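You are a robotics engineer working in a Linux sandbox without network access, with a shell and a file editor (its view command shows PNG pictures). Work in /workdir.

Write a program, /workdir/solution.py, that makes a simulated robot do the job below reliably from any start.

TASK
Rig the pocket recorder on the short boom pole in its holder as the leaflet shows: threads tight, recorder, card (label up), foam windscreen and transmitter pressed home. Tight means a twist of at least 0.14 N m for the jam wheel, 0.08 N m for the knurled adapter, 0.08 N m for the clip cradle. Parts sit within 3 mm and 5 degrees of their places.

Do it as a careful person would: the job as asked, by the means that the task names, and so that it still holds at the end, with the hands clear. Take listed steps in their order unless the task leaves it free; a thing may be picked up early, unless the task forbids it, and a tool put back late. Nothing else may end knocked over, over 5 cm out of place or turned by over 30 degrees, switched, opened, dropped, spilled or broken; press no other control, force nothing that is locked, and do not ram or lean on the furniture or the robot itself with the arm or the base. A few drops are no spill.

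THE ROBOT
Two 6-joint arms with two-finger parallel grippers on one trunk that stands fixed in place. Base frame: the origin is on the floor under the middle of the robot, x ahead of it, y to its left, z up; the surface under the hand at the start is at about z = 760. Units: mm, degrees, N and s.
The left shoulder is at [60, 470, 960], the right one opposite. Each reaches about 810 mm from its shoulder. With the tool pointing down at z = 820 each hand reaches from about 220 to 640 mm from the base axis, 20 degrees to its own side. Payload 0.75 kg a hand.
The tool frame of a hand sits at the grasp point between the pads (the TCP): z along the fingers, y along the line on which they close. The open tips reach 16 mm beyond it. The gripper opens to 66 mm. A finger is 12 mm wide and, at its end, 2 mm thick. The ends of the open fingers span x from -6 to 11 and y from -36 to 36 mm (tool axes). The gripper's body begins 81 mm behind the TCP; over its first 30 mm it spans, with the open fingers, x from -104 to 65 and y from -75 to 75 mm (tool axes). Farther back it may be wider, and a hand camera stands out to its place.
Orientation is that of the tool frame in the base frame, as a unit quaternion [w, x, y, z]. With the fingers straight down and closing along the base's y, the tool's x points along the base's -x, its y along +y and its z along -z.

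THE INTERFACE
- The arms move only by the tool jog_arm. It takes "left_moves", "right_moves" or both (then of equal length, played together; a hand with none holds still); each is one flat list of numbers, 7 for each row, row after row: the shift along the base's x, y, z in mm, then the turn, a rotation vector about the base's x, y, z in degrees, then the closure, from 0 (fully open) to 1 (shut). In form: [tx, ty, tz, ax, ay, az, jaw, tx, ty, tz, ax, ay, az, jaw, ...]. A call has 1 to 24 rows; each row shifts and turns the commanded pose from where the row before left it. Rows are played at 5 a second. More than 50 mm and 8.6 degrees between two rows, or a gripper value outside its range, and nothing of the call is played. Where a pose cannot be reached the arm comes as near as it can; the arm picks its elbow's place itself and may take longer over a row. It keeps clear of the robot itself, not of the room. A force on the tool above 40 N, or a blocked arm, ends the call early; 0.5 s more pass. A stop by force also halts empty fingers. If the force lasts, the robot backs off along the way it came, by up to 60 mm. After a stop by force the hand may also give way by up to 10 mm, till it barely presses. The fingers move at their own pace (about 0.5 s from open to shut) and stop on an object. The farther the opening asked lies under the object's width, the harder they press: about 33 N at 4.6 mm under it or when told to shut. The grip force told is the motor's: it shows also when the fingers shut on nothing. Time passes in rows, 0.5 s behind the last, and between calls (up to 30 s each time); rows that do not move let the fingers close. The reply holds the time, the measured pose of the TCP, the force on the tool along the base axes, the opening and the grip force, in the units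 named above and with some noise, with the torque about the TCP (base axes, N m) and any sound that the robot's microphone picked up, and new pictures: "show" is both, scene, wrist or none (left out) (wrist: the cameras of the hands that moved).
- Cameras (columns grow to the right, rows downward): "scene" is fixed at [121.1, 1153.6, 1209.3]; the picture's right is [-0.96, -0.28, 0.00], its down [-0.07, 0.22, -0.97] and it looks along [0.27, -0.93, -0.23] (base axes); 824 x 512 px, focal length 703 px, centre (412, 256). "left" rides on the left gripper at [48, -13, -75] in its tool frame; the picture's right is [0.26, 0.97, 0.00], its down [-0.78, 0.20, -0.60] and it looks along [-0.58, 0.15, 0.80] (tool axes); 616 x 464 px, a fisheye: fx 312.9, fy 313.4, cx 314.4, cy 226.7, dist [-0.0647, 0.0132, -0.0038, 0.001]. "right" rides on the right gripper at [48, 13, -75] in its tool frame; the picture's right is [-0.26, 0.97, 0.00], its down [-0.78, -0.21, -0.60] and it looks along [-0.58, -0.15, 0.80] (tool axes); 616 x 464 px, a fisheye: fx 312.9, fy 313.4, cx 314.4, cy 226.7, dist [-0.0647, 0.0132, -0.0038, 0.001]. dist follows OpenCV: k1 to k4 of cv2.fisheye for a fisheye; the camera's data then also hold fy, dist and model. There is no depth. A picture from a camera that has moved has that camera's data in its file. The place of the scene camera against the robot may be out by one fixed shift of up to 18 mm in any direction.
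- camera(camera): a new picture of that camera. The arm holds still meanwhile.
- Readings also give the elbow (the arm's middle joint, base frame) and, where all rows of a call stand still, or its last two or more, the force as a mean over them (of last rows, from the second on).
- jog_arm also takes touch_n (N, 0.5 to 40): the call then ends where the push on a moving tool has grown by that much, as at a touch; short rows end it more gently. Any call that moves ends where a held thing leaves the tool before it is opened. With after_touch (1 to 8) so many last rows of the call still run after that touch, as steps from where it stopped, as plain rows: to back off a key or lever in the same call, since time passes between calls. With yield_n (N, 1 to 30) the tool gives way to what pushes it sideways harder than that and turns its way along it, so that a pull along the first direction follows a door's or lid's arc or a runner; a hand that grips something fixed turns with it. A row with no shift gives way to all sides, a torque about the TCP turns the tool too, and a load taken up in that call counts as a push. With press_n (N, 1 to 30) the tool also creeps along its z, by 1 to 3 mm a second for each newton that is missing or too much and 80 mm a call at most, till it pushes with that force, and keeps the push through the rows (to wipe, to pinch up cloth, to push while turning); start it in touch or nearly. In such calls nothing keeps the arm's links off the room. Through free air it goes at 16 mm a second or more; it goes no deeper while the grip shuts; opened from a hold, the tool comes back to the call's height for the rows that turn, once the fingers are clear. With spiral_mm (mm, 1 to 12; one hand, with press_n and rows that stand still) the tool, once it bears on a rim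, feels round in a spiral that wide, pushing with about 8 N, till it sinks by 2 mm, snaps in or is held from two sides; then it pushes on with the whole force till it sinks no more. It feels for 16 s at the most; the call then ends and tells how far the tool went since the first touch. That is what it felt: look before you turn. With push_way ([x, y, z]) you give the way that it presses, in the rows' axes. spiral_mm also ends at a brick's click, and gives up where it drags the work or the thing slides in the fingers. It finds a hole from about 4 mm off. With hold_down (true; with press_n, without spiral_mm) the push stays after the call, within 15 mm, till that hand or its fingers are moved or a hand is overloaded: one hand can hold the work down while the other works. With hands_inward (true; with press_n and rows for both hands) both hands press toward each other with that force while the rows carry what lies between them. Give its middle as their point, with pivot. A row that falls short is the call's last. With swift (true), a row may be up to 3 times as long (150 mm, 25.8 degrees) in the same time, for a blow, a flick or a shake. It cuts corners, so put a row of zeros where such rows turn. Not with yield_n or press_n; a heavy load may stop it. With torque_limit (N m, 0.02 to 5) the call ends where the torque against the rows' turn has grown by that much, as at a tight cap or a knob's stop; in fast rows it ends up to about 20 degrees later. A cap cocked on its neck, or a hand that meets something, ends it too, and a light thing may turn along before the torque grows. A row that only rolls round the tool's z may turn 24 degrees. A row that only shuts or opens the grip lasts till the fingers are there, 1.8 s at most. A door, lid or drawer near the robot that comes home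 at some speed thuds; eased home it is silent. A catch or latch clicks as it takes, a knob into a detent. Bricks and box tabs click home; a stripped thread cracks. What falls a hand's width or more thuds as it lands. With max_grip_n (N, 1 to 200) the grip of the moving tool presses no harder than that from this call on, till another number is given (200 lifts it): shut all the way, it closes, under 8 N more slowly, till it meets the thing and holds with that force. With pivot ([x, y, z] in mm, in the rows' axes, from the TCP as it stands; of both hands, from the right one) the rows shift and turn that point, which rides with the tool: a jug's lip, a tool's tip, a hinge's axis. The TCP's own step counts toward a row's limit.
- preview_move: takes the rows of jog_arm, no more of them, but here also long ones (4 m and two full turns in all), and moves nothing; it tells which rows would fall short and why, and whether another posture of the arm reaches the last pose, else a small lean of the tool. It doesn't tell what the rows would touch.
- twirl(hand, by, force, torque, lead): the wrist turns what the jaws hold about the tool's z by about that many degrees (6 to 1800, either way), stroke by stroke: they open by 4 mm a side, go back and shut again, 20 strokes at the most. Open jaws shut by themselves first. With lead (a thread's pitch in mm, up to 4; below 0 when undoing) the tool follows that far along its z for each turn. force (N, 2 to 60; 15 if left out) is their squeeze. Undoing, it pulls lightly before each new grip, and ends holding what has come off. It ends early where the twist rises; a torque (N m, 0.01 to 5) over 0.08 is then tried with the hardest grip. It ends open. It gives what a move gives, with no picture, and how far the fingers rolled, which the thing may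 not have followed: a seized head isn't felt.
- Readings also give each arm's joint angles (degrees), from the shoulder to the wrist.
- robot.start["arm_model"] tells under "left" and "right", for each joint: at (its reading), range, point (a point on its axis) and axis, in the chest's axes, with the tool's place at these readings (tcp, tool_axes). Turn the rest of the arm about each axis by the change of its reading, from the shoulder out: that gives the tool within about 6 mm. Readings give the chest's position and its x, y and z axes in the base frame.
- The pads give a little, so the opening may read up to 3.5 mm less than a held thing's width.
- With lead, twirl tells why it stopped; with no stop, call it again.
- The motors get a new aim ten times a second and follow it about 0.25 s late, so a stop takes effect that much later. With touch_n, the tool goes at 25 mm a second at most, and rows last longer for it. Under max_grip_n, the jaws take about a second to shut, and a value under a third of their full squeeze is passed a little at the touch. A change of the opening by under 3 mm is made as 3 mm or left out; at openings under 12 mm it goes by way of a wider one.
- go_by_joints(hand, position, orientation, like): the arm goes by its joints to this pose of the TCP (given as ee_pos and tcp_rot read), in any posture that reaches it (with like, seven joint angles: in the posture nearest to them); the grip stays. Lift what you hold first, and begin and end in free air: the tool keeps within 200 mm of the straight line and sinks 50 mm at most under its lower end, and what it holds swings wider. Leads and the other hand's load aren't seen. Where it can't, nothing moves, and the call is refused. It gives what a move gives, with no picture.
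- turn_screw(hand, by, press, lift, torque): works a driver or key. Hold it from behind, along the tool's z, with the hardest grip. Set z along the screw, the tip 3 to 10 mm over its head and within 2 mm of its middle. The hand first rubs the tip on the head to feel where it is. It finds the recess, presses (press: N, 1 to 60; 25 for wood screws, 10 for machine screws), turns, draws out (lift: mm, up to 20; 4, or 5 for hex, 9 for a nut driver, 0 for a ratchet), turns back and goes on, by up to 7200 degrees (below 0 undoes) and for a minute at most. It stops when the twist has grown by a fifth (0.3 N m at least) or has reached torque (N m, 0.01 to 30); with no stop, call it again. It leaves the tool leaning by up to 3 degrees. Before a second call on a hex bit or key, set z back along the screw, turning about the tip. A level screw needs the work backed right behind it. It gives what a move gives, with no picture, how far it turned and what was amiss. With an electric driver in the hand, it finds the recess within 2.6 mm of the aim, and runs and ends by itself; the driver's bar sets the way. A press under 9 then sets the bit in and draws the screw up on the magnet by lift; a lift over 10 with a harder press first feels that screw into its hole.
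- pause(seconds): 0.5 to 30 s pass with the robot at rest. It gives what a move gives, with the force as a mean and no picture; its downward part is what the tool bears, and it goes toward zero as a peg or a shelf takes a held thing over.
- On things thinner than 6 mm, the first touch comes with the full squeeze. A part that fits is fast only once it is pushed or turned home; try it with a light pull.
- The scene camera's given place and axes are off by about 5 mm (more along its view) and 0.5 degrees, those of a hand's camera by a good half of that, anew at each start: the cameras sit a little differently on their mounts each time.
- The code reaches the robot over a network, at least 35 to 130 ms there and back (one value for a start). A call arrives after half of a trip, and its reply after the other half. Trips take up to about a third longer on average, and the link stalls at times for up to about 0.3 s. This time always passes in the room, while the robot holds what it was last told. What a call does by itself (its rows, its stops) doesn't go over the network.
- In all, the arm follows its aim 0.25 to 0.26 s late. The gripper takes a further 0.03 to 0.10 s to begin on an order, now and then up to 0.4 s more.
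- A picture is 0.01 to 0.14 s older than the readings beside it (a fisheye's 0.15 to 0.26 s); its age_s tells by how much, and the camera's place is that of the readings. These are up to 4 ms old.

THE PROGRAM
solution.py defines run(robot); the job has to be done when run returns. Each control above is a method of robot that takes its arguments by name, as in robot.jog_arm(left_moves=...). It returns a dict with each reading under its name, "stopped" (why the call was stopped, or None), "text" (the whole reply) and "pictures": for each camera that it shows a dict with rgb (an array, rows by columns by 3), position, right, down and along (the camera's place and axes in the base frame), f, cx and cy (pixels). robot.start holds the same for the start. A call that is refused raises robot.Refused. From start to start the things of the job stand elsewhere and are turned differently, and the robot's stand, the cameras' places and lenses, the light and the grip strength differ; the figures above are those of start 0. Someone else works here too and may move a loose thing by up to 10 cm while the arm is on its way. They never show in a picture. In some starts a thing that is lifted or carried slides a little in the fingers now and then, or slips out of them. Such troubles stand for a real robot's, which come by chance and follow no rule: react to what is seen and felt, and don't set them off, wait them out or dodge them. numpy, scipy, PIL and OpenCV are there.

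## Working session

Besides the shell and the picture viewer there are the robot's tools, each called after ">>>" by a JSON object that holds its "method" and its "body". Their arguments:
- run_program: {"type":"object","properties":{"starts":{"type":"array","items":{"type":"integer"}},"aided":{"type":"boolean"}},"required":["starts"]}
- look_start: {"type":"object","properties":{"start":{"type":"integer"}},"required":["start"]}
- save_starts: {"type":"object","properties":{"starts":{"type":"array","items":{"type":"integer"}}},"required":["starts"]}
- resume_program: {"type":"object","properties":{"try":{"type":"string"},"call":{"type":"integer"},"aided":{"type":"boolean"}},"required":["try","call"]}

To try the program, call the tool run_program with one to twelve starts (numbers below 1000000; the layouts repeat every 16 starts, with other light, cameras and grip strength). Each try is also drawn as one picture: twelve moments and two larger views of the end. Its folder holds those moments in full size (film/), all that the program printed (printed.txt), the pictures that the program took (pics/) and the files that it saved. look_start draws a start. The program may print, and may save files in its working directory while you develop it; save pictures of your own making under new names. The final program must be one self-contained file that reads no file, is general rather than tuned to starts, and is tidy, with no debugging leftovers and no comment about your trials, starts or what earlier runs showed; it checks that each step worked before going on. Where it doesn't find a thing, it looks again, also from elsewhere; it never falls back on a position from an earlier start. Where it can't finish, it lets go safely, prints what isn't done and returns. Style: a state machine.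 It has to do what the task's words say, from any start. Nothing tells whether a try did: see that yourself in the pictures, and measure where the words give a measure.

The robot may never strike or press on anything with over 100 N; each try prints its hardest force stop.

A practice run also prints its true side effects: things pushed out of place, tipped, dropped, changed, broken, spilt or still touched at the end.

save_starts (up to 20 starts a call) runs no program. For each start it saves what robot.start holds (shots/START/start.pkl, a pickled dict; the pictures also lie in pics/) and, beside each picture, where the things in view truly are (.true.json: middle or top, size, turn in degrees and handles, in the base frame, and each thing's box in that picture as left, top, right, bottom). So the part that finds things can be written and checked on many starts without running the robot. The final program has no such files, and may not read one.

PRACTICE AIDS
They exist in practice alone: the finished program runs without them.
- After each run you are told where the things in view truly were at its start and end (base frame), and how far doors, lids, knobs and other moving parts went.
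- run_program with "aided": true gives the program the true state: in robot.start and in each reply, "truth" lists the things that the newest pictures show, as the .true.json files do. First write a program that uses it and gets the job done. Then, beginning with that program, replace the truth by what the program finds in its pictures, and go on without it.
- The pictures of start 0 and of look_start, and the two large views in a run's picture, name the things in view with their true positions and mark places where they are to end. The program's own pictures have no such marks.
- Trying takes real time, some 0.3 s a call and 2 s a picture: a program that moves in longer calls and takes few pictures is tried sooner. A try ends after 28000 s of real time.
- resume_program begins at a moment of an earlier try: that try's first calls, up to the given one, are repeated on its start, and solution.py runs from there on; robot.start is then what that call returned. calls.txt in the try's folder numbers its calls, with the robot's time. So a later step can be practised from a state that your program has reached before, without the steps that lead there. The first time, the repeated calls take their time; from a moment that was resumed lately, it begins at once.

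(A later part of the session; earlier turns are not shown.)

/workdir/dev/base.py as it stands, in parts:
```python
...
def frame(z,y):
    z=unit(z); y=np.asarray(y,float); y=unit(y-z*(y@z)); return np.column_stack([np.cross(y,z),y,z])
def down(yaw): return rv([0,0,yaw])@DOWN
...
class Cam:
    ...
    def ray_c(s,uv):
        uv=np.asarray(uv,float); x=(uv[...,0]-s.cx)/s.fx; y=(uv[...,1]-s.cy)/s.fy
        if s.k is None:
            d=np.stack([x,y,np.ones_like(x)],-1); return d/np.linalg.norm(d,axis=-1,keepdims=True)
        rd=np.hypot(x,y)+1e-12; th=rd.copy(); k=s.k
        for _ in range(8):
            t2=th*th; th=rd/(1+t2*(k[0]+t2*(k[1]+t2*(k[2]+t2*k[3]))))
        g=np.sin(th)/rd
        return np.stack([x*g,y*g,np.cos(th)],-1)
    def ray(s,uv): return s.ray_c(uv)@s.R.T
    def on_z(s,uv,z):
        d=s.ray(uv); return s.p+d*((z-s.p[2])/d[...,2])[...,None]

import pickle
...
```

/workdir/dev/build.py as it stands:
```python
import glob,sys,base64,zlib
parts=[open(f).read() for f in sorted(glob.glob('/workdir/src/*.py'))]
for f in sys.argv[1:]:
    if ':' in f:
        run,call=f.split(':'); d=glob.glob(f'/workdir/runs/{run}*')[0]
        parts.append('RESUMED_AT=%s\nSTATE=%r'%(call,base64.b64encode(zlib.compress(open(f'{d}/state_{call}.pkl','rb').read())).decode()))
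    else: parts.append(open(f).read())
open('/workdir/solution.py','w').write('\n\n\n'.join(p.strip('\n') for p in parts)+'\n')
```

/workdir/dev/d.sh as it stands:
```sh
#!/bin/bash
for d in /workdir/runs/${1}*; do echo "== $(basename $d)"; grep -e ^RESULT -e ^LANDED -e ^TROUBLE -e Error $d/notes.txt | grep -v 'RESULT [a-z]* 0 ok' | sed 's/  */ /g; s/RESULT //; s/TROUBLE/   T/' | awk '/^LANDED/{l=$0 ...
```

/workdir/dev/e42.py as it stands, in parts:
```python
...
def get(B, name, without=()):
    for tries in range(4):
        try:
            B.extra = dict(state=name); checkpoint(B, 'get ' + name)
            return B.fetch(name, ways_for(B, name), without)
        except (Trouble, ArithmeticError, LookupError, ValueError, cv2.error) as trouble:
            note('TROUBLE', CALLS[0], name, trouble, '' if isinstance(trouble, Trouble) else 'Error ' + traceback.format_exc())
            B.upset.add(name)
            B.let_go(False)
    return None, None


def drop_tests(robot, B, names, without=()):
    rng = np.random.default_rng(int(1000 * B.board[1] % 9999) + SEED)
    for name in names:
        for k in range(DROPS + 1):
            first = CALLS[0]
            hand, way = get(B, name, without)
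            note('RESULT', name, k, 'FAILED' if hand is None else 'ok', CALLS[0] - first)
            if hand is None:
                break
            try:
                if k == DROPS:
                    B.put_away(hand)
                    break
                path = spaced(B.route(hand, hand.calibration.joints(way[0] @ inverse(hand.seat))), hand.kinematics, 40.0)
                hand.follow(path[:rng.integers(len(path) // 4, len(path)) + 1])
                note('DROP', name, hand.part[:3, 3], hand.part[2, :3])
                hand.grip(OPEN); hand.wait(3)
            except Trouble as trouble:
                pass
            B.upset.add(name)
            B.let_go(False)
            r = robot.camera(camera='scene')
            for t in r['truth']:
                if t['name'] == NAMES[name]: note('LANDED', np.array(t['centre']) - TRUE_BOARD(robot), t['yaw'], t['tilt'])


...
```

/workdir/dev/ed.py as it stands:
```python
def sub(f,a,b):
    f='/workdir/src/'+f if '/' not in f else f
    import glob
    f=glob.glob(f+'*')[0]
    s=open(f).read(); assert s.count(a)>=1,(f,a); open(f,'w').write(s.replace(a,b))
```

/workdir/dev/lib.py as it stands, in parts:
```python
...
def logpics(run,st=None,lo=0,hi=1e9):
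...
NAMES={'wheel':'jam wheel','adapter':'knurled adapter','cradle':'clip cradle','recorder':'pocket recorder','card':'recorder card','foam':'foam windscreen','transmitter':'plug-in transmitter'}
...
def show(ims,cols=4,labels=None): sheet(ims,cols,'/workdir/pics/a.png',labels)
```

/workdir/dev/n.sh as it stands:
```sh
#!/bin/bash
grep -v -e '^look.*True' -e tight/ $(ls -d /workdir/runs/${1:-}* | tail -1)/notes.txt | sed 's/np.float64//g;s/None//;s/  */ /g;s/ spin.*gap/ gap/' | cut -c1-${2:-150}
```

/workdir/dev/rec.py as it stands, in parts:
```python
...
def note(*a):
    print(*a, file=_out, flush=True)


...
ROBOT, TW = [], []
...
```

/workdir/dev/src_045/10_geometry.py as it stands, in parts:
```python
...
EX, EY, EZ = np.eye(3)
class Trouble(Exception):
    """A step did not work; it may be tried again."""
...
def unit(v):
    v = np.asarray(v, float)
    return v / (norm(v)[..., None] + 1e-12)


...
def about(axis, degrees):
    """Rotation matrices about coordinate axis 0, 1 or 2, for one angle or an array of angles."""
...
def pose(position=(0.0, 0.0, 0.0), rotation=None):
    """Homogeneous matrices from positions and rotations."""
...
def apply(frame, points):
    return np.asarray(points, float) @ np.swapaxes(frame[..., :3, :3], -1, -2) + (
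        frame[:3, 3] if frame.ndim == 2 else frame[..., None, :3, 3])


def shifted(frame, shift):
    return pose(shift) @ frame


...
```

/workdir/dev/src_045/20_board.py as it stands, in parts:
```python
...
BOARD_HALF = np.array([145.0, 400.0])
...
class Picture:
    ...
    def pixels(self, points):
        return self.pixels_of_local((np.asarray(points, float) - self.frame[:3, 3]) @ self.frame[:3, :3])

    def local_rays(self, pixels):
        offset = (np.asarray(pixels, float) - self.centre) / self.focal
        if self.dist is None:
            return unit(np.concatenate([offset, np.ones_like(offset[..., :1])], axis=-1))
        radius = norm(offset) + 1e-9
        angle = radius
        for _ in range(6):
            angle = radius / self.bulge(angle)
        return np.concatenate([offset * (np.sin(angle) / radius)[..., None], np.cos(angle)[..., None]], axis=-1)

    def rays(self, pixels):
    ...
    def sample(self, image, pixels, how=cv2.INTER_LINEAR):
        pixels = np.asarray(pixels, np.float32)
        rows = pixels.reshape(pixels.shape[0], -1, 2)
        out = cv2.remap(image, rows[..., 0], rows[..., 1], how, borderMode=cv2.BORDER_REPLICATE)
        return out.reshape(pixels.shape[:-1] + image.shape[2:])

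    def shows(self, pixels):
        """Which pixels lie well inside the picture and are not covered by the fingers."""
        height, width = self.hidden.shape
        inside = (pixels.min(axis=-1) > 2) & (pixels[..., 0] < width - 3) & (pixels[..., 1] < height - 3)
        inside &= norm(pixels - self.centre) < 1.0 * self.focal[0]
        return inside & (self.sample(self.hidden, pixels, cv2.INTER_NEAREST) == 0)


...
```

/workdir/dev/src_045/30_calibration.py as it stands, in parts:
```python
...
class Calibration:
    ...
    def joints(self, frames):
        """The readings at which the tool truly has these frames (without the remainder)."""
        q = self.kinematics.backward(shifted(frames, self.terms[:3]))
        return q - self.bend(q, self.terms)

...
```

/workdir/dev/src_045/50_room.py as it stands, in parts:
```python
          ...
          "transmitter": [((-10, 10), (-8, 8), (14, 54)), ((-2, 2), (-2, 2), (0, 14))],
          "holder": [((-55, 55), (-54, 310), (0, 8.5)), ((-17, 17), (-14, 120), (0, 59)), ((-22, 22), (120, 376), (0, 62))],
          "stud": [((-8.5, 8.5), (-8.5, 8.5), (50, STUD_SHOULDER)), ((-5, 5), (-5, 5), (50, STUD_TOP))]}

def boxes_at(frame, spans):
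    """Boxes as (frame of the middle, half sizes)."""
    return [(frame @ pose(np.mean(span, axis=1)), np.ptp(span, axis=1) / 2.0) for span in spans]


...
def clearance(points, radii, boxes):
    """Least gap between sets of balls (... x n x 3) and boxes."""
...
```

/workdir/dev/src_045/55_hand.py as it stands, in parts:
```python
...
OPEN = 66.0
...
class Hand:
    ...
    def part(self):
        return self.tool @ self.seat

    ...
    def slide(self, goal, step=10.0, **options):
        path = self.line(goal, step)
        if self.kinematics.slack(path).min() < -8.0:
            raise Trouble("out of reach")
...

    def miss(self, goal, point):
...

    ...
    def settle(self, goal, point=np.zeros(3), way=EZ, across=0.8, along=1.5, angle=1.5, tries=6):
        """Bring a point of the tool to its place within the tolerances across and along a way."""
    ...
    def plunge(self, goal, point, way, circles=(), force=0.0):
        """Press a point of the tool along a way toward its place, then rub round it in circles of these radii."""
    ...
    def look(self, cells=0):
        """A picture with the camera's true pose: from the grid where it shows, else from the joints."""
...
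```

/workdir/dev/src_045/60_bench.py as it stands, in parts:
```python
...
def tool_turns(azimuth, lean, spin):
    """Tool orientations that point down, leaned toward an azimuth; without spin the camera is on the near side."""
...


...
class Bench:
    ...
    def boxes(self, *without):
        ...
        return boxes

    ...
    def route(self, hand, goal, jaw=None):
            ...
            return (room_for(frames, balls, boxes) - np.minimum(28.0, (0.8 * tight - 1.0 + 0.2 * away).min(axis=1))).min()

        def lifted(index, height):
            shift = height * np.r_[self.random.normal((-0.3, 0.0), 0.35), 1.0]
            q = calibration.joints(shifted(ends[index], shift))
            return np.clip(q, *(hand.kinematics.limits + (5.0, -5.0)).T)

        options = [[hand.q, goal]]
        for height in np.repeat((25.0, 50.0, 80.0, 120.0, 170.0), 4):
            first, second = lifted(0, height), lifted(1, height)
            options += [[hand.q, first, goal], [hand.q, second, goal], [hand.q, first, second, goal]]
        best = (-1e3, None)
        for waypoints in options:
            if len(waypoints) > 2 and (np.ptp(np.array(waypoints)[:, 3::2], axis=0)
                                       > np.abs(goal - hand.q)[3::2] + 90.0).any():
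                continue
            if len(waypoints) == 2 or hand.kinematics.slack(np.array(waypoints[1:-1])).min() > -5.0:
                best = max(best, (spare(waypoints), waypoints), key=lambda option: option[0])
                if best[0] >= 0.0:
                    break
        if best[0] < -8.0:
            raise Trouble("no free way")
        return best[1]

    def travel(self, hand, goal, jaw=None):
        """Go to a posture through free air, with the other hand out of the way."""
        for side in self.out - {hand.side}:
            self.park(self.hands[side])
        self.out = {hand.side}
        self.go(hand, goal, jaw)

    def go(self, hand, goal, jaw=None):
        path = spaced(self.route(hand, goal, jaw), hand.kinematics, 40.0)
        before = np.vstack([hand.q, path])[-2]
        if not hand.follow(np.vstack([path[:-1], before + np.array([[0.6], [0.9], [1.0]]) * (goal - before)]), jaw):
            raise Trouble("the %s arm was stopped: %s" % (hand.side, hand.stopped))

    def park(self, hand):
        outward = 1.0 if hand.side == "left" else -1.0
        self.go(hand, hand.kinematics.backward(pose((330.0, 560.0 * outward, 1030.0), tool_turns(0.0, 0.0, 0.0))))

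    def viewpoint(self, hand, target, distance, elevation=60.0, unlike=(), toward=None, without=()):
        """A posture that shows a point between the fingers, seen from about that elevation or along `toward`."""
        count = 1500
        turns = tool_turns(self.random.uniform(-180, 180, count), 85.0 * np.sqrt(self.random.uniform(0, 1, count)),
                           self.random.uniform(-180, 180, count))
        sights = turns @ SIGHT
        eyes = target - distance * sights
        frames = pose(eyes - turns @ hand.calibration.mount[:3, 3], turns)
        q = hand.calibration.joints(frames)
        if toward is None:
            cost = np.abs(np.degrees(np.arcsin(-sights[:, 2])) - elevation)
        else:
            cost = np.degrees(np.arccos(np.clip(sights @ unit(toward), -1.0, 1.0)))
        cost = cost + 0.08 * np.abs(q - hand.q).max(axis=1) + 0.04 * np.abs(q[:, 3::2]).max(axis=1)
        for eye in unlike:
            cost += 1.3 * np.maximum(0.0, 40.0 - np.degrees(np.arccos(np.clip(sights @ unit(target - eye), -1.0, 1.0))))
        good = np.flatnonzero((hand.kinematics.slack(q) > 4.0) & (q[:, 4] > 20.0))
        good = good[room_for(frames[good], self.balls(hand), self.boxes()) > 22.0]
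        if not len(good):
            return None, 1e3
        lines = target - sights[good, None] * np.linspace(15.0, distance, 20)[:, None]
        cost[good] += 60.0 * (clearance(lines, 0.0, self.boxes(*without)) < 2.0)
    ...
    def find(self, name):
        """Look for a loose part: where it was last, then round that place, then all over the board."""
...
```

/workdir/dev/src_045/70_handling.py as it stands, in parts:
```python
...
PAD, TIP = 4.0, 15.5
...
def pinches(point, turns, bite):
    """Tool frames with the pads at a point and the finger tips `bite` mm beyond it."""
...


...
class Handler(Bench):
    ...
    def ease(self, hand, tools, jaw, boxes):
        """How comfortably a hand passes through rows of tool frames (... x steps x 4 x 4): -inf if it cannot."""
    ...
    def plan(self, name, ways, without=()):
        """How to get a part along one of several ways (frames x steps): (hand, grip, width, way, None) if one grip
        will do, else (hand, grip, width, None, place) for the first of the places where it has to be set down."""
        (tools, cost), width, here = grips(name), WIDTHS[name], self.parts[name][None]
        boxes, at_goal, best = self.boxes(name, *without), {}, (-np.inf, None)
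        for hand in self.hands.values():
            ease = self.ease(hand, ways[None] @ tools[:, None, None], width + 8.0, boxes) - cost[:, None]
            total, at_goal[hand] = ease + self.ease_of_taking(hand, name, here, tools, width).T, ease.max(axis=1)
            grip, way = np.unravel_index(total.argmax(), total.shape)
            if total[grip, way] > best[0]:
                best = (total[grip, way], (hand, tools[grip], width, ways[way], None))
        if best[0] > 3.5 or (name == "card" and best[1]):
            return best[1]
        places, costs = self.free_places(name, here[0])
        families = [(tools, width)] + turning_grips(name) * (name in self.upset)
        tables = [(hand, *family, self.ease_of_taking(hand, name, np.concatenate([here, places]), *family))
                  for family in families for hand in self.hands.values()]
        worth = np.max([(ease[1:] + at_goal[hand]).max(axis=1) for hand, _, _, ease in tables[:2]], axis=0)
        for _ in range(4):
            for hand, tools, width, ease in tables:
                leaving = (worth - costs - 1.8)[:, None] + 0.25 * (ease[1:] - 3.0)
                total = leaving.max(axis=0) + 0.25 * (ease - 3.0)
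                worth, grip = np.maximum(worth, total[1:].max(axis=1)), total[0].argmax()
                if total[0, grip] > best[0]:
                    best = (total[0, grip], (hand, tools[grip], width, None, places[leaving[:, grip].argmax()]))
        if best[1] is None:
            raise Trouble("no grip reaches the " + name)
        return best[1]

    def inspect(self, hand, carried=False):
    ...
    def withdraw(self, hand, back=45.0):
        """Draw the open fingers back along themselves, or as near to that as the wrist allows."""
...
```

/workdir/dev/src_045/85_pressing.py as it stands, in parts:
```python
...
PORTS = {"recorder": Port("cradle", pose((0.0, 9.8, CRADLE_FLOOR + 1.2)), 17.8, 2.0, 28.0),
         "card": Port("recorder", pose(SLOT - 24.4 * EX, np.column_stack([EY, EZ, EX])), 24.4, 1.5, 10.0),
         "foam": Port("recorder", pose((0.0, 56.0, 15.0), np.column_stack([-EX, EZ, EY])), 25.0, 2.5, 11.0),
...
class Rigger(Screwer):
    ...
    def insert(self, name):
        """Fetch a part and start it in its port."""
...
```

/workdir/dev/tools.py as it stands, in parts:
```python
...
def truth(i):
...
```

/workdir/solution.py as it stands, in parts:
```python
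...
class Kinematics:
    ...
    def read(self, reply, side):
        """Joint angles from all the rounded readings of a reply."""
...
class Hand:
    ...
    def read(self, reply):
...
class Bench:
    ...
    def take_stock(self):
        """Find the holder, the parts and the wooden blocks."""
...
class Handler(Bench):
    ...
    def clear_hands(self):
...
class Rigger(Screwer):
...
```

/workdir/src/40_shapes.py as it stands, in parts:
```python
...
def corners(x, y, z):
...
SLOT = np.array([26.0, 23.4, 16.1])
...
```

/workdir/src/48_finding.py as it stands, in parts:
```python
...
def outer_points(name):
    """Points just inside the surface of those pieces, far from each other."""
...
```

View /workdir/pics/a.png

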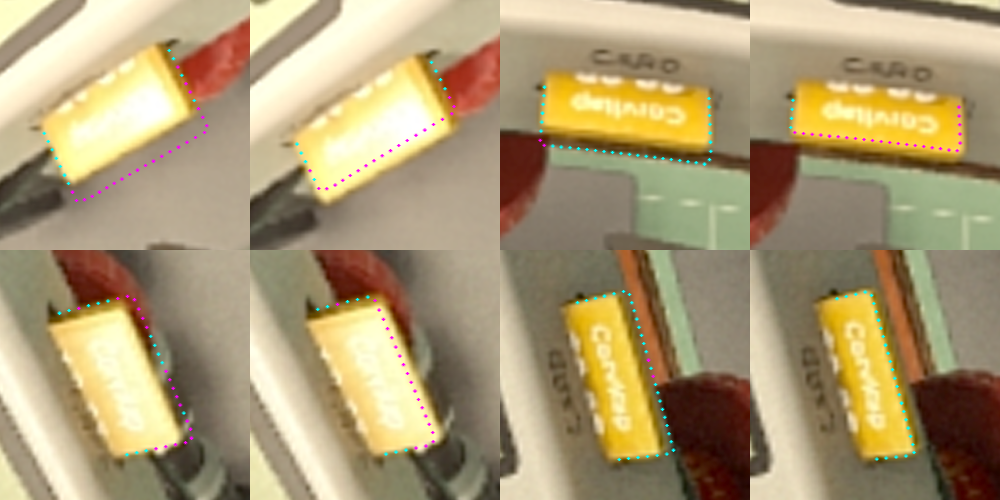

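```bash
cd /workdir/dev; cat > e.py <<'EOF'
from ed import sub
sub('85', 'pose(SLOT - 24.4 * EX, np.column_stack([EY, EZ, EX])), 24.4,', 'pose(SLOT - 23.5 * EX, np.column_stack([EY, EZ, EX])), 23.5,')
sub('60', 'np.repeat((25.0, 50.0, 80.0, 120.0, 170.0), 4)', 'np.repeat((25.0, 50.0, 80.0, 120.0, 170.0, 140.0, 200.0, 240.0), 4)')
sub('50', '((-55, 55), (-54, 310), (0, 8.5))', '((-55, 55), (-54, 310), (0, 6.6))')
sub('70', '''        will do, else (hand, grip, width, None, place) for the first of the places where it has to be set down."""''',
 '''        will do, else (hand, grip, width, None, place) for the first of the places where it has to be set down.
        None if no grip reaches the part."""''')
sub('70', '''        if best[1] is None:
            raise Trouble("no grip reaches the " + name)
        return best[1]
''', '''        return best[1]

    def shove(self, name):
        """Push a part toward more room with the tips of the shut fingers."""
        points, ways = apply(self.parts[name], outer_points(name)), about(2, np.arange(0.0, 360.0, 15.0))[:, :, 0]
        moved = points + np.array([0.0, 15.0, 30.0, 45.0])[:, None, None] * ways[:, None, None]
        room = np.minimum(clearance(moved, 0.0, self.boxes(name)[1:] + boxes_at(self.parts["holder"], OVERHANG)),
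                          (BOARD_HALF - np.abs(moved[..., :2])).min(axis=(2, 3)))
        worth = np.minimum(room[:, -1] - room[:, 0], 40.0) / 10.0 + np.minimum(room.min(axis=1) - room[:, 0] + 1.0, 0.0)
        starts = points.mean(axis=0) + (((points - points.mean(axis=0)) @ ways.T).min(axis=0) - 12.0)[:, None] * ways
        starts[:, 2] = points[:, 2].min() + np.clip(0.3 * np.ptp(points[:, 2]), 0.5, 8.0)
        turns = tool_turns(*corners(np.arange(0, 360, 30), np.arange(0, 71, 10), np.arange(0, 360, 90)).T)
        tools, best = pinches(starts[:, None], turns, 0.0), (-np.inf, None, None, None)
        ends = np.array([shifted(frames, 57.0 * way) for frames, way in zip(tools, ways)])
        for hand in self.hands.values():
            score = (self.ease(hand, np.stack([tools @ pose((0.0, 0.0, -45.0)), tools], axis=2), 0.0, self.boxes())
                     + self.ease(hand, np.stack([tools, ends], axis=2), 0.0, self.boxes(name))) / 2.0
            score += worth[:, None] + self.random.normal(0.0, 0.3, (len(ways), 1))
            index = np.unravel_index(score.argmax(), score.shape)
            best = max(best, (score[index], hand, tools[index], ways[index[0]]), key=lambda option: option[0])
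        _, hand, start, way = best
        if hand is None:
            raise Trouble("no grip reaches the " + name)
        tip = np.array([PAD, 0.0, TIP])
        note('shove', name, hand.side, way, start[:3, 2], best[0])
        self.travel(hand, hand.calibration.joints(start @ pose((0.0, 0.0, -45.0))), 0.0)
        hand.look()
        hand.slide(start @ pose((0.0, 0.0, -4.0)), 6.0)
        hand.settle(start, tip, EZ, across=2.0, along=0.7)
        for length in np.arange(9.5, 58.0, 9.5):
            hand.plunge(shifted(start, length * way), tip, way)
            note('   shoved', hand.miss(shifted(start, length * way), tip))
            if hand.stopped or hand.miss(shifted(start, length * way), tip)[:3] @ way > 5.0:
                break
        self.parts[name] = shifted(self.parts[name], (length - 12.0) * way)
        self.upset.add(name)
        hand.slide(shifted(hand.tool, -5.0 * way), 4.0, free=False)
        self.withdraw(hand)
        hand.grip(OPEN)
''')
sub('70', '''        for _ in range(6):
            self.find(name)
            hand, grip, width, way, place = self.plan(name, ways, without)
''', '''        for _ in range(8):
            self.find(name)
            plan = self.plan(name, ways, without)
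            if plan is None:
                self.shove(name)
                continue
            hand, grip, width, way, place = plan
''')
sub('50', '''

def boxes_at(frame, spans):''', '''# Where the holder and what it carries leave little room for a hand.
OVERHANG = [((-5, 5), (-40, 376), (0, 150))]


def boxes_at(frame, spans):''')
EOF
python e.py; sed -n 1,192p ../src/10*
```

```text
"""Rig the pocket recorder on the short boom pole.

All planning is done in the frame of the work board (origin in the middle of its top, x away from the robot, z up).
The board's printed grid tells where a hand camera truly is; parts are found by fitting their outlines.
Units are mm, degrees, N and s.
"""
import math

import cv2
import numpy as np
from scipy.spatial import ConvexHull, cKDTree
from scipy.spatial.transform import Rotation

# ----------------------------------------------------------------------------------------------------------------------
# Geometry
# ----------------------------------------------------------------------------------------------------------------------
EX, EY, EZ = np.eye(3)


class Trouble(Exception):
    """A step did not work; it may be tried again."""


class Lost(Trouble):
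    """A part has left the fingers, or the place where it was put."""


class Slid(Trouble):
    """A part sits so badly in the fingers that it has to be set down and taken anew."""


def norm(v):
    return np.linalg.norm(v, axis=-1)


def unit(v):
    v = np.asarray(v, float)
    return v / (norm(v)[..., None] + 1e-12)


def wrap(degrees):
    return (np.asarray(degrees) + 180.0) % 360.0 - 180.0


def turn(vector):
    """Rotation matrix of a rotation vector in degrees."""
    return cv2.Rodrigues(np.radians(np.asarray(vector, float)))[0]


def turn_of(matrix):
    """Rotation vector in degrees of a rotation matrix."""
    return np.degrees(Rotation.from_matrix(matrix).as_rotvec())


def about(axis, degrees):
    """Rotation matrices about coordinate axis 0, 1 or 2, for one angle or an array of angles."""
    angle = np.radians(np.asarray(degrees, float))
    i, j = (axis + 1) % 3, (axis + 2) % 3
    out = np.zeros(angle.shape + (3, 3))
    out[..., axis, axis] = 1.0
    out[..., i, i] = out[..., j, j] = np.cos(angle)
    out[..., j, i] = np.sin(angle)
    out[..., i, j] = -np.sin(angle)
    return out


def pose(position=(0.0, 0.0, 0.0), rotation=None):
    """Homogeneous matrices from positions and rotations."""
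    position = np.asarray(position, float)
    rotation = np.eye(3) if rotation is None else np.asarray(rotation, float)
    out = np.zeros(np.broadcast_shapes(position.shape[:-1], rotation.shape[:-2]) + (4, 4))
    out[..., :3, :3] = rotation
    out[..., :3, 3] = position
    out[..., 3, 3] = 1.0
    return out


def inverse(frame):
    back = np.swapaxes(frame[..., :3, :3], -1, -2)
    return pose(-(back @ frame[..., :3, 3:])[..., 0], back)


def apply(frame, points):
    return np.asarray(points, float) @ np.swapaxes(frame[..., :3, :3], -1, -2) + (
        frame[:3, 3] if frame.ndim == 2 else frame[..., None, :3, 3])


def shifted(frame, shift):
    return pose(shift) @ frame


def nudged(frame, step):
    """A frame moved by six numbers (shift and rotation vector) given in its own axes."""
    return frame @ pose(step[:3], turn(step[3:]))


def step_to(frame, other):
    """The six numbers that nudge one frame into another."""
    local = inverse(frame) @ other
    return np.r_[local[:3, 3], turn_of(local[:3, :3])]


def swung(frame, centre, vector):
    """A frame turned about a point by a rotation vector."""
    return pose(centre, turn(vector)) @ pose(-np.asarray(centre, float)) @ frame


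def flat(x, y, z, yaw):
    return pose((x, y, z), about(2, yaw))


def yaw_of(frame):
    return math.degrees(math.atan2(frame[1, 0], frame[0, 0]))


def tilt_of(frame):
    return math.degrees(math.acos(np.clip(frame[2, 2], -1.0, 1.0)))


def between(first, second, share):
    step = step_to(first, second)
    return nudged(first, step * share)


def jacobian(function, x, delta=0.01):
    value = function(x)
    return value, np.stack([(function(x + delta * e) - value) / delta for e in np.eye(len(x))], axis=-1)


class Kinematics:
    """Closed-form model of one arm. Both arms use the joint signs of an arm whose roll axes point outward."""
    JOINTS = [0, 1, 3, 4, 5, 6]

    def __init__(self, model, chest):
        at = np.array(model["at"])[self.JOINTS]
        points = np.array(model["point"])[self.JOINTS] + np.array(chest)
        axes = np.array(model["axis"])[self.JOINTS]
        self.sign = np.ones(6)
        self.sign[0] = np.sign(axes[0, 2])
        self.sign[3] = np.sign(axes[3] @ (points[4] - points[2]))
        self.sign[5] = np.sign(axes[5] @ np.array(model["tool_axes"][2]))
        self.limits = np.sort(np.array(model["range"])[self.JOINTS] * self.sign[:, None], axis=1)
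        self.shoulder = points[1]
        upper = points[2] - points[1]
        self.upper, self.fore = norm(upper), norm(points[4] - points[2])
        self.tool = norm(np.array(model["tcp"]) + np.array(chest) - points[4])
        heading = math.radians(at[0] * self.sign[0])
        ahead = upper[0] * math.cos(heading) + upper[1] * math.sin(heading)
        self.crank = math.degrees(math.atan2(ahead, upper[2])) - at[1]

    def elbow_and_wrist(self, q):
        waist = about(2, q[..., 0])
        elbow = self.shoulder + self.upper * (waist @ about(1, q[..., 1] + self.crank))[..., 2]
        forearm = waist @ about(1, q[..., 1] + q[..., 2])
        return elbow, elbow + self.fore * forearm[..., 2], forearm

    def forward(self, q):
        _, wrist, forearm = self.elbow_and_wrist(q)
        rotation = forearm @ about(2, q[..., 3]) @ about(1, q[..., 4]) @ about(2, q[..., 5])
        return pose(wrist + self.tool * rotation[..., 2], rotation)

    def backward(self, frame):
        """Joint angles for tool frames, always with the wrist bent the same way. Beyond reach the arm is stretched."""
        rotation = frame[..., :3, :3]
        reach = frame[..., :3, 3] - self.tool * rotation[..., 2] - self.shoulder
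        cosine = (norm(reach) ** 2 - self.upper ** 2 - self.fore ** 2) / (2 * self.upper * self.fore)
        bend = np.arccos(np.clip(cosine, -1.0, 1.0))
        waist = np.degrees(np.arctan2(reach[..., 1], reach[..., 0]))
        lift = np.degrees(np.arctan2(norm(reach[..., :2]), reach[..., 2])
                          - np.arctan2(self.fore * np.sin(bend), self.upper + self.fore * np.cos(bend))) - self.crank
        elbow = np.degrees(bend) + self.crank
        rest = np.swapaxes(about(2, waist) @ about(1, lift + elbow), -1, -2) @ rotation
        roll = np.degrees(np.arctan2(rest[..., 1, 2], rest[..., 0, 2]))
        pitch = np.degrees(np.arccos(np.clip(rest[..., 2, 2], -1.0, 1.0)))
        spin = np.degrees(np.arctan2(rest[..., 2, 1], -rest[..., 2, 0]))
        return np.stack([waist, lift, elbow, roll, pitch, spin], axis=-1)

    def slack(self, q):
        """Degrees to the nearest joint limit; elbow and wrist count from bends that still steer well."""
        margin = np.minimum(q - self.limits[:, 0], self.limits[:, 1] - q).min(axis=-1)
        return np.minimum(margin, np.minimum(q[..., 2] - self.crank - 16.0, q[..., 4] - 10.0))

    def read(self, reply, side):
        """Joint angles from all the rounded readings of a reply."""
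        coarse = np.array(reply[side + "_joint angles"])[self.JOINTS] * self.sign
        w, x, y, z = reply[side + "_tcp_rot"]
        told = pose(reply[side + "_ee_pos"], Rotation.from_quat([x, y, z, w]).as_matrix())
        weight = np.array([10.0, 10.0, 10.0, 15.0, 15.0, 15.0])
        error, slope = jacobian(lambda q: step_to(told, self.forward(q)) * weight, coarse)
        return coarse - np.linalg.solve(slope.T @ slope + 20.0 ** 2 * np.eye(6), slope.T @ error)
```

```bash
cd /workdir/dev; cat > final.py <<'EOF'
import glob,re,ast,builtins
text='\n\n\n'.join(open(f).read().strip('\n') for f in sorted(glob.glob('/workdir/src/*.py')))+'\n'
lines=[l for l in text.split('\n') if not re.match(r'\s*(note|sh|rel|TW\.append|enter_state)\(',l) and not re.match(r'\s*if .*: note\(',l)]
text='\n'.join(lines); tree=ast.parse(text)
open('/workdir/solution.py','w').write(text)
loads=[n.id for n in ast.walk(tree) if isinstance(n,ast.Name) and isinstance(n.ctx,ast.Load)]+[n.attr for n in ast.walk(tree) if isinstance(n,ast.Attribute) and isinstance(n.ctx,ast.Load)]
defs=set(dir(builtins))
for n in ast.walk(tree):
    if isinstance(n,(ast.FunctionDef,ast.ClassDef)):
        defs.add(n.name)
        if n.name not in loads and n.name not in('run','__init__'): print('unused',n.name)
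    if isinstance(n,ast.FunctionDef):
        own={m.id for m in ast.walk(n) if isinstance(m,ast.Name) and isinstance(m.ctx,ast.Load)}
        for m in ast.walk(n):
            v=m.id if isinstance(m,ast.Name) and isinstance(m.ctx,ast.Store) else m.arg if isinstance(m,ast.arg) else None
            if v and v not in own and v not in('_','self'): print('unused local',n.name,v)
    if isinstance(n,ast.Name) and isinstance(n.ctx,ast.Store):
        defs.add(n.id)
        if n.id not in loads and n.id!='_': print('unused name',n.id)
    if isinstance(n,ast.Attribute) and isinstance(n.ctx,ast.Store) and n.attr not in loads: print('unused attr',n.attr)
    if isinstance(n,ast.arg): defs.add(n.arg)
    if isinstance(n,ast.ExceptHandler): defs.add(n.name)
    if isinstance(n,(ast.Import,ast.ImportFrom)):
        for a in n.names:
            defs.add(a.asname or a.name)
            if (a.asname or a.name) not in loads: print('unused import',a.name)
print('undefined',{n.id for n in ast.walk(tree) if isinstance(n,ast.Name)}-defs)
print(len(lines),'lines; longest',max(map(len,lines)),'; over 125:',sum(len(l)>125 for l in lines))
EOF
python final.py
sed -e '/^SEED = 0/,$d' -e 's/range(4)/range(2)/' -e 's/rng.integers(len(path) \/\/ 4, len(path))/rng.integers(int(len(path) * SHARE), len(path))/' e42.py > e44.py; cat >> e44.py <<'EOF'
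SEED, DROPS, SHARE = 1, 3, 0.6


def experiment(robot):
    ROBOT.append(robot)
    B = Rigger(robot)
    B.take_stock()
    drop_tests(robot, B, ['adapter'])
    globals()['DROPS'] = 2
    drop_tests(robot, B, ['wheel', 'transmitter'])
    B.clear_hands()
EOF
python build.py rec.py x.py e44.py
```

```text
unused tilt_of
unused between
unused on_level
unused attr time
undefined set()
2638 lines; longest 129 ; over 125: 5
```

>>> {"method": "run_program", "body": {"starts": [25,26], "aided": true}}

```text
start 25: the program ran to its end; ended at 1642 s after 803 calls; force stops 0; side effects: none; picture: runs/046_start25/film.png
truly, at the start (base frame, mm): jam wheel middle [324.0, -268.0, 776.0], turned 143.0 degrees; knurled adapter middle [305.0, -195.0, 780.0], turned 99.0 degrees; clip cradle middle [312.0, 143.0, 791.0], turned -40.0 degrees; pocket recorder middle [398.0, -386.0, 786.0], turned 71.0 degrees; recorder card middle [288.0, -480.0, 789.0], turned -90.0 degrees; foam windscreen middle [438.0, -500.0, 792.0], turned -90.0 degrees; plug-in transmitter middle [275.0, -360.0, 779.0], turned -90.0 degrees; clapperboard middle [620.0, 461.0, 770.0], turned -83.0 degrees; fur windscreen middle [565.0, -288.0, 812.0], turned 10.0 degrees; card flap middle [665.0, -333.0, 836.0], turned to 0.9 degrees (shut 0.0, open 140.0); work board middle [363.0, -200.0, 773.0], turned -90.0 degrees; clapper stick middle [729.0, 474.0, 769.0], turned to 0.0 degrees (shut 0.0, open 45.0); audio recorder middle [653.0, -322.0, 801.0], turned 10.0 degrees
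truly, at the end (base frame, mm): jam wheel middle [516.0, -147.0, 775.0], turned 37.0 degrees; knurled adapter middle [438.0, -200.0, 883.0], turned -81.0 degrees; clip cradle middle [312.0, 143.0, 791.0], turned -40.0 degrees; pocket recorder middle [398.0, -386.0, 786.0], turned 71.0 degrees; recorder card middle [288.0, -480.0, 789.0], turned -90.0 degrees; foam windscreen middle [438.0, -500.0, 792.0], turned -90.0 degrees; plug-in transmitter middle [523.0, -43.0, 770.0], turned -68.0 degrees; rail clamp middle [570.0, -730.0, 798.0], slid to -0.0 (shut -35.0, open 135.0); red wing screw middle [570.0, -787.0, 796.0], turned to 0.0 degrees (shut 0.0, open 120.0); clapperboard middle [620.0, 461.0, 770.0], turned -83.0 degrees; fur windscreen middle [565.0, -288.0, 812.0], turned 10.0 degrees; work board middle [363.0, -200.0, 773.0], turned -90.0 degrees
truly, parts that move: card flap turns from 0 (shut) to 140 (open) degrees: 0.9 at the start, 0.9 to 0.9 on the way, 0.9 at the end; clapper stick turns from 0 (shut) to 45 (open) degrees: 0 at the start, 0 to 0 on the way, 0 at the end; rail clamp slides from -35 (shut) to 135 (open) mm: -0 at the start, -0 to -0 on the way, -0 at the end; cable tie strap turns from 0 (shut) to 80 (open) degrees: -0 at the start, -0 to -0 on the way, -0 at the end; small lock collar turns from 0 (shut) to 120 (open) degrees: 0 at the start, 0 to 0 on the way, 0 at the end; big lock collar turns from 0 (shut) to 120 (open) degrees: 0 at the start, 0 to 0 on the way, 0 at the end; lock wheel turns from 0 (shut) to 180 (open) degrees: 0 at the start, 0 to 0 on the way, 0 at the end; record key slides from 0 (shut) to 1 (open) mm: -0 at the start, -0 to -0 on the way, -0 at the end

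start 26: the program ran to its end; ended at 1196 s after 704 calls; force stops 0; side effects: none; picture: runs/046_start26/film.png
truly, at the start (base frame, mm): jam wheel middle [312.0, -226.0, 776.0], turned -165.0 degrees; knurled adapter middle [267.0, -158.0, 780.0], turned 52.0 degrees; clip cradle middle [338.0, 187.0, 791.0], turned 3.0 degrees; pocket recorder middle [373.0, -333.0, 786.0], turned -9.0 degrees; recorder card middle [288.0, -430.0, 789.0], turned -90.0 degrees; foam windscreen middle [438.0, -450.0, 792.0], turned -90.0 degrees; plug-in transmitter middle [275.0, -310.0, 779.0], turned -90.0 degrees; short boom pole middle [438.0, 7.0, 821.0], turned 180.0 degrees; work board middle [363.0, -150.0, 773.0], turned -90.0 degrees; fur windscreen middle [565.0, -225.0, 812.0], turned 11.0 degrees; leaflet middle [625.0, 139.0, 893.0], turned -89.0 degrees; rail clamp middle [570.0, -680.0, 798.0], slid to -0.0 (shut -35.0, open 135.0); level rocker middle [639.0, -258.0, 837.0], turned to -0.0 degrees (shut 0.0, open 8.0); record key middle [661.0, -281.0, 821.0], slid to -0.0 (shut 0.0, open 1.0); card flap middle [666.0, -269.0, 836.0], turned to 0.9 degrees (shut 0.0, open 140.0); play key middle [660.0, -281.0, 801.0], slid to -0.0 (shut 0.0, open 1.0)
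truly, at the end (base frame, mm): jam wheel middle [483.0, -149.0, 786.0], turned -19.0 degrees; knurled adapter middle [424.0, -317.0, 780.0], turned 110.0 degrees; clip cradle middle [338.0, 187.0, 791.0], turned 3.0 degrees; pocket recorder middle [365.0, -354.0, 786.0], turned -17.0 degrees; recorder card middle [288.0, -430.0, 789.0], turned -90.0 degrees; foam windscreen middle [438.0, -450.0, 792.0], turned -90.0 degrees; plug-in transmitter middle [262.0, -137.0, 798.0], turned 73.0 degrees; rail clamp middle [570.0, -680.0, 798.0], slid to -0.0 (shut -35.0, open 135.0); clapperboard middle [609.0, 525.0, 770.0], turned -82.0 degrees
truly, parts that move: rail clamp slides from -35 (shut) to 135 (open) mm: -0 at the start, -0 to -0 on the way, -0 at the end; level rocker turns from 0 (shut) to 8 (open) degrees: -0 at the start, -0 to -0 on the way, -0 at the end; record key slides from 0 (shut) to 1 (open) mm: -0 at the start, -0 to -0 on the way, -0 at the end; card flap turns from 0 (shut) to 140 (open) degrees: 0.9 at the start, 0.9 to 0.9 on the way, 0.9 at the end; play key slides from 0 (shut) to 1 (open) mm: -0 at the start, -0 to -0 on the way, -0 at the end; clapper stick turns from 0 (shut) to 45 (open) degrees: 0 at the start, 0 to 0 on the way, 0 at the end; big lock collar turns from 0 (shut) to 120 (open) degrees: 0 at the start, 0 to 0 on the way, 0 at the end; small lock collar turns from 0 (shut) to 120 (open) degrees: 0 at the start, 0 to 0 on the way, 0 at the end
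```

```bash
cd /workdir/dev; ./d.sh 046; for s in 25 26; do echo == $s; ./n.sh 046_start$s 150 | grep -e ^DROP -e ^LANDED -e ^shove -e "^ shoved" -e ^plan -e ^RESULT -e TROUBLE | sed 's/array//g' | cut -c1-130; done
```

```text
== 046_start25
adapter 1 ok 42   <- [-105. -14. 9.] -155.0 90
   T 341 adapter the adapter was not found 
   T 590 adapter the adapter was not found 
adapter 2 FAILED 457   <- [ 75. 0. 112.] -81.0 0
wheel 1 ok 37   <- [-10. 26. 5.] 107.0 0
   T 698 wheel no grip reaches the wheel 
   T 713 wheel no grip reaches the wheel 
wheel 2 FAILED 54   <- [153. 53. 4.] 37.0 27
   T 777 transmitter no grip reaches the transmitter 
   T 797 transmitter no grip reaches the transmitter 
transmitter 1 FAILED 62   <- [160. 157. -1.] -68.0 90
== 046_start26
adapter 1 ok 51   <- [37. 13. 22.] 177.0 0
   T 190 adapter no grip reaches the adapter 
   T 204 adapter no grip reaches the adapter 
adapter 2 FAILED 88   <- [ 58. -147. 9.] 51.0 90
wheel 1 ok 40   <- [ 4. -11. 11.] 150.0 165
   T 290 wheel no grip reaches the wheel 
   T 303 wheel no grip reaches the wheel 
wheel 2 FAILED 28   <- [120. 1. 15.] -19.0 0
transmitter 1 ok 80   <- [-81. 93. 10.] 116.0 90
transmitter 2 ok 273   <- [44. 84. 18.] 169.0 90
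== 25
plan adapter right grip [ 0. -1. 0.] [ 0. -0. -1.] 18.0 relay (([-48.2, 141.5, 9.1]), ([0., 1., 0.]))
plan adapter right grip [-0. -0.6 -0.8] [-0. -0.8 0.6] 18.0 direct 
RESULT adapter 0 ok 42
DROP adapter [-22.2 7.7 77.1] [-0.1 0.5 0.9]
LANDED [-105. -14. 9.] -155.0 90
plan adapter right grip [ 0. -0.7 -0.7] [ 0. -0.7 0.7] 18.0 direct 
RESULT adapter 1 ok 42
DROP adapter [ 75.5 0.6 123.9] [0. 0. 1.]
LANDED [ 75. 0. 112.] -81.0 0
TROUBLE 341 adapter the adapter was not found 
TROUBLE 590 adapter the adapter was not found 
RESULT adapter 2 FAILED 457
plan wheel right grip [ 0. 0. -1.] [-1. 0. -0.] 47.0 direct 
RESULT wheel 0 ok 17
DROP wheel [ 50.1 8.1 174.9] [0. 0. 1.]
LANDED [-10. 26. 5.] 107.0 0
plan wheel right grip [ 0. 0. -1.] [0.7 0.7 0. ] 47.0 direct 
RESULT wheel 1 ok 37
DROP wheel [ 78. 12.3 149.1] [-0. 0. 1.]
LANDED [153. 53. 4.] 37.0 27
TROUBLE 698 wheel no grip reaches the wheel 
TROUBLE 713 wheel no grip reaches the wheel 
RESULT wheel 2 FAILED 54
plan transmitter right grip [ 0. -1. 0.] [0. 0. 1.] 20.0 direct 
RESULT transmitter 0 ok 15
DROP transmitter [ 76.2 66.7 151.3] [0. 1. 0.]
LANDED [160. 157. -1.] -68.0 90
TROUBLE 777 transmitter no grip reaches the transmitter 
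TROUBLE 797 transmitter no grip reaches the transmitter 
RESULT transmitter 1 FAILED 62
== 26
plan adapter right grip [ 0. -0.7 -0.7] [ 0. -0.7 0.7] 18.0 direct 
RESULT adapter 0 ok 17
DROP adapter [ 37.1 13.9 177.6] [0. 0. 1.]
LANDED [37. 13. 22.] 177.0 0
plan adapter right grip [ 0. -0.9 0.5] [0. 0.5 0.9] 18.0 relay (([ -18.6, -357. , 9.1]), ([0., 1., 0.]))
plan adapter right grip [ 0. -0.8 -0.6] [-0. 0.6 -0.8] 18.0 direct 
RESULT adapter 1 ok 51
DROP adapter [ 81.4 -115.2 121. ] [-0.5 0.2 0.8]
LANDED [ 58. -147. 9.] 51.0 90
shove adapter right [-0. -1. 0.] [-0.1 -0.2 -1. ] 2.783741420597421
 shoved [ 0.6 -0.5 0.1 0.8 -0.6 -0.1]
 shoved [ 2.5 -6.1 -0.5 -0.1 -2.2 0.5]
shove adapter right [-0. -1. 0.] [-0.1 -0.2 -1. ] 3.5680887004796653
 shoved [ 2.7 -3.2 -0.3 -0.3 -0.7 0.2]
 shoved [ 1.5 -4.6 -0.5 -1.2 -2.1 0.4]
 shoved [-1. -3.7 -1.8 1.9 -1.2 -0.5]
 shoved [ 1.2 -9.1 -1.7 1.8 -2.3 -0.4]
TROUBLE 190 adapter no grip reaches the adapter 
TROUBLE 204 adapter no grip reaches the adapter 
RESULT adapter 2 FAILED 88
plan wheel right grip [ 0. 0. -1.] [-1. 0. -0.] 47.0 direct 
RESULT wheel 0 ok 16
DROP wheel [ 46.2 -13.4 143.7] [-0. 0. 1.]
LANDED [ 4. -11. 11.] 150.0 165
plan wheel right grip [ 0. 0. -1.] [-0.9 -0.5 -0. ] 47.0 direct 
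RESULT wheel 1 ok 40
DROP wheel [ 98.4 -4.3 177.9] [0. 0. 1.]
LANDED [120. 1. 15.] -19.0 0
TROUBLE 290 wheel no grip reaches the wheel 
TROUBLE 303 wheel no grip reaches the wheel 
RESULT wheel 2 FAILED 28
plan transmitter right grip [ 0. -1. 0.2] [0. 0.2 1. ] 20.0 direct 
RESULT transmitter 0 ok 17
DROP transmitter [ 73.8 67.3 151.8] [0. 1. 0.]
LANDED [-81. 93. 10.] 116.0 90
plan transmitter right grip [0.6 0. 0.8] [ 0.8 0. -0.6] 16.2 relay (([-52.8, -68.5, 53.9]), ([ 0., 0., -1.]))
plan transmitter right grip [ 0. -0.7 0.7] [0. 0.7 0.7] 20.0 direct 
RESULT transmitter 1 ok 80
DROP transmitter [ 57.3 47.3 148.6] [-0.4 0.9 -0.2]
LANDED [44. 84. 18.] 169.0 90
shove transmitter left [-0. -1. 0.] [ 0.6 -0.3 -0.8] 2.666140853872952
 shoved [ 2.9 -2.6 0.2 2.9 0.4 4.2]
 shoved [-0.6 0.6 -0.8 5.1 -0.2 3.4]
 shoved [-0.5 -7.5 -1.6 5.4 -0.1 3.6]
shove transmitter left [-0. -1. 0.] [ 0.6 -0.3 -0.8] 2.6886258278142043
 shoved [ 2.4 -2.5 0.7 3.3 0.2 4.2]
 shoved [ 1.1 -2.3 -0. 5.8 1.5 5.5]
 shoved [ 0.5 -1.6 0.1 7.7 0.5 5.1]
 shoved [ 2.1 -2.1 -0. 4.8 2.4 2. ]
 shoved [-1.1 -2.4 -1.8 8.3 0.7 4.5]
 shoved [ 3.2 -1.5 -1.2 5.1 2.5 1.8]
shove transmitter right [-0. -1. 0.] [ 0.5 0. -0.9] 3.6236526371189006
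 shoved [ 0.9 -1.6 -0.4 1.2 0.2 0.3]
 shoved [ 0.5 -0. 0.8 3.3 0.8 1.4]
 shoved [ 0.6 -3.3 0.1 4.6 0.9 2.5]
 shoved [ 1.6 -1.4 1.5 6.9 1.3 3.3]
 shoved [ 0.7 -3.6 -0.3 8.5 1.7 4.3]
 shoved [ 2.7 0.8 0.4 3.5 -0.7 2.6]
shove transmitter right [ 0.5 -0.9 0. ] [ 0.6 0. -0.8] 3.478821465626151
 shoved [ 2.6 -4.7 -0.3 -0.5 -2.2 -0.9]
shove transmitter right [-0.9 0.5 0. ] [ 0. 0.6 -0.8] 3.6051293139294325
 shoved [-0.2 0.3 -0.1 1.5 -0.3 -0.4]
 shoved [-0.8 1.1 0.5 1.8 -1.5 -1.4]
 shoved [-1.5 0.3 -0.3 1.5 -2.4 -2.4]
 shoved [-1.4 0.8 -0.3 1.6 -3.8 -3.4]
 shoved [-1.2 0.7 0.3 1.8 -4.9 -4.4]
 shoved [-2. 0.4 -0.4 1.8 -5.8 -5.4]
shove transmitter right [-0.7 0.7 0. ] [ 0. 0.6 -0.8] 4.801453496762205
 shoved [-2.1 1.8 -0.1 2. -0. 0.4]
 shoved [-1.2 -0.4 -0.5 1.9 -0.1 -0.8]
 shoved [-0.3 0.5 0. 2. -1. -1.4]
 shoved [-1.2 0.1 -0. 2. -1.4 -1.5]
 shoved [-3. 1.7 -0.3 2. -2.2 -1.2]
 shoved [-2.7 1.1 -0.4 2.1 -2.3 -2. ]
plan transmitter right grip [0.7 0. 0.7] [ 0.7 0. -0.7] 16.2 relay (([-100.7, 28.5, 53.9]), ([ 0., 0., -1.]))
plan transmitter right grip [ 0. -0.7 0.7] [0. 0.7 0.7] 20.0 direct 
RESULT transmitter 2 ok 273
```

```bash
cd /workdir/dev; python - <<'EOF'
from lib import *
rows={}
for st in range(16):
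    T=truth(st); b=np.array(T['work board']['centre'],float); b[2]=771
    for k,t in T.items():
        c=np.array(t['centre'])-b
        if k not in NAMES.values(): rows.setdefault(k,[]).append(np.r_[c,t['size'],t['yaw']])
for k,v in rows.items():
    v=np.array(v); print(k,len(v),v.min(0).round().tolist(),v.max(0).round().tolist())
EOF
python - <<'EOF'
import sys; sys.path.insert(0,'/workdir/dev')
from lib import *
ims=[]
for st,lo,hi in ((25,685,700),(26,160,192)):
    Ps=logpics(46,st,lo,hi)
    ims+= [cv2.resize(P.rgb,(462,348),interpolation=cv2.INTER_AREA) for P in Ps[-2:]]
show(ims,2)
EOF
```

```text
Traceback (most recent call last):
  File "<stdin>", line 7, in <module>
KeyError: 'size'
```

View /workdir/pics/a.png

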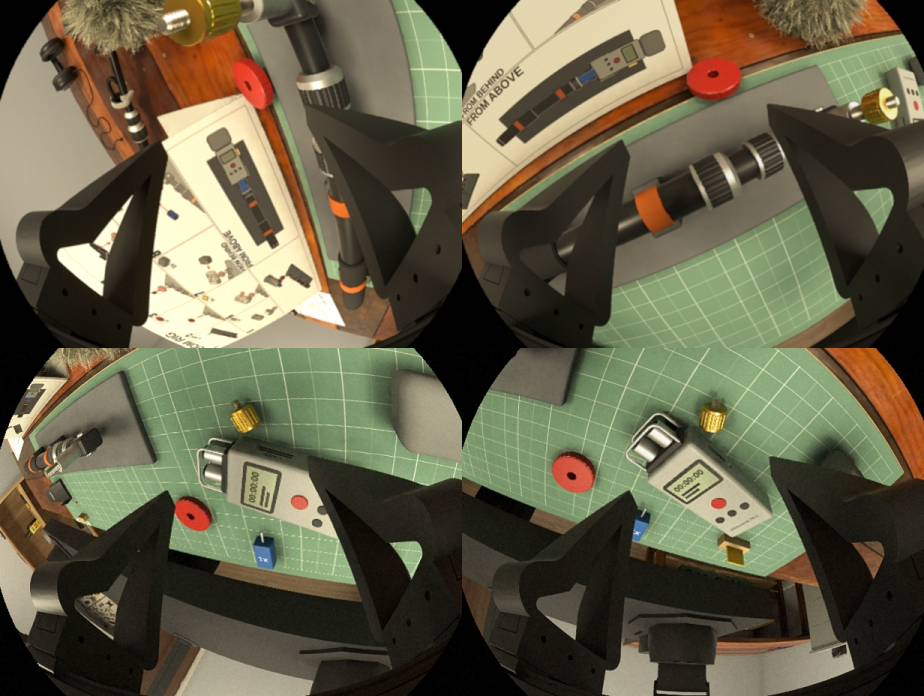

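```bash
cd /workdir/dev; python - <<'EOF'
from lib import *
print(truth(0)['leaflet'], truth(0)['fur windscreen'])
rows={}
for st in range(16):
    T=truth(st); b=np.array(T['work board']['centre'],float); b[2]=771
    for k,t in T.items():
        c=np.array(t['centre'])-b
        if k not in NAMES.values(): rows.setdefault(k,[]).append(np.r_[c,t.get('yaw',0),t.get('tilt',0)])
for k,v in rows.items():
    v=np.array(v)
    if v[:,0].min()<330: print(k,len(v),v.min(0).round().tolist(),v.max(0).round().tolist())
ims=[]
for st in (25,26):
    Ps=[P for P in logpics(46,st,0,400) if P.located]
    acc=0;w=0
    us=np.arange(100,300,1.0); vs=np.arange(-560,560,1.0); U,V=np.meshgrid(us,vs,indexing='ij'); pts=np.stack([U,V,0*U-11],-1)
    best=np.zeros(U.shape); im=np.zeros(U.shape+(3,),np.uint8)
    for P in Ps[:40]:
        px=P.pixels(pts); s=P.frame[:3,3]-pts
        wt=P.shows(px)*(unit(s)[...,2]**4)*(P.sample(1.0-P.hidden.astype(np.float32)[...,None].repeat(2,2),px)[...,0]>0.9)
        c=cv2.remap(P.rgb,px[...,0].astype(np.float32),px[...,1].astype(np.float32),1); m=wt>best; im[m]=c[m]; best[m]=wt[m]
    for x in (150,200,250): im[x-100,::6]=(0,255,255)
    ims.append(im[::-1,::-1])
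show(ims,1)
EOF
```

```text
{'name': 'leaflet', 'centre': [723.0, 184.0, 893.0], 'size': [420.0, 193.0, 265.0], 'yaw': -88.0, 'tilt': 0, 'foot_top_z': [760.0, 1025.0], 'box': [527, 82, 644, 279]} {'name': 'fur windscreen', 'centre': [670.0, -180.0, 812.0], 'size': [107.0, 114.0, 100.0], 'yaw': 12.0, 'tilt': 88, 'foot_top_z': [755.0, 869.0], 'box': [427, 215, 455, 271]}
short boom pole 16 [75.0, 157.0, 50.0, -180.0, 0.0] [75.0, 158.0, 50.0, 180.0, 0.0]
work board 16 [0.0, 0.0, 2.0, -90.0, 0.0] [0.0, 0.0, 2.0, -90.0, 0.0]
fur windscreen 16 [201.0, -91.0, 41.0, 10.0, 88.0] [244.0, -23.0, 41.0, 14.0, 88.0]
card flap 5 [305.0, -123.0, 65.0, 0.0, 0.0] [343.0, -66.0, 65.0, 0.0, 0.0]
audio recorder 5 [292.0, -112.0, 30.0, 10.0, 88.0] [330.0, -55.0, 30.0, 14.0, 88.0]
leaflet 13 [259.0, 274.0, 122.0, -90.0, 0.0] [278.0, 341.0, 122.0, -87.0, 0.0]
lock wheel 1 [313.0, -4.0, 29.0, 0.0, 0.0] [313.0, -4.0, 29.0, 0.0, 0.0]
recorder cradle 1 [320.0, -50.0, 29.0, 12.0, 88.0] [320.0, -50.0, 29.0, 12.0, 88.0]
level rocker 3 [276.0, -108.0, 66.0, 0.0, 0.0] [286.0, -60.0, 66.0, 0.0, 0.0]
record key 2 [306.0, -129.0, 50.0, 0.0, 0.0] [339.0, -93.0, 50.0, 0.0, 0.0]
play key 1 [305.0, -129.0, 30.0, 0.0, 0.0] [305.0, -129.0, 30.0, 0.0, 0.0]
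stop key 1 [304.0, -129.0, 10.0, 0.0, 0.0] [304.0, -129.0, 10.0, 0.0, 0.0]
```

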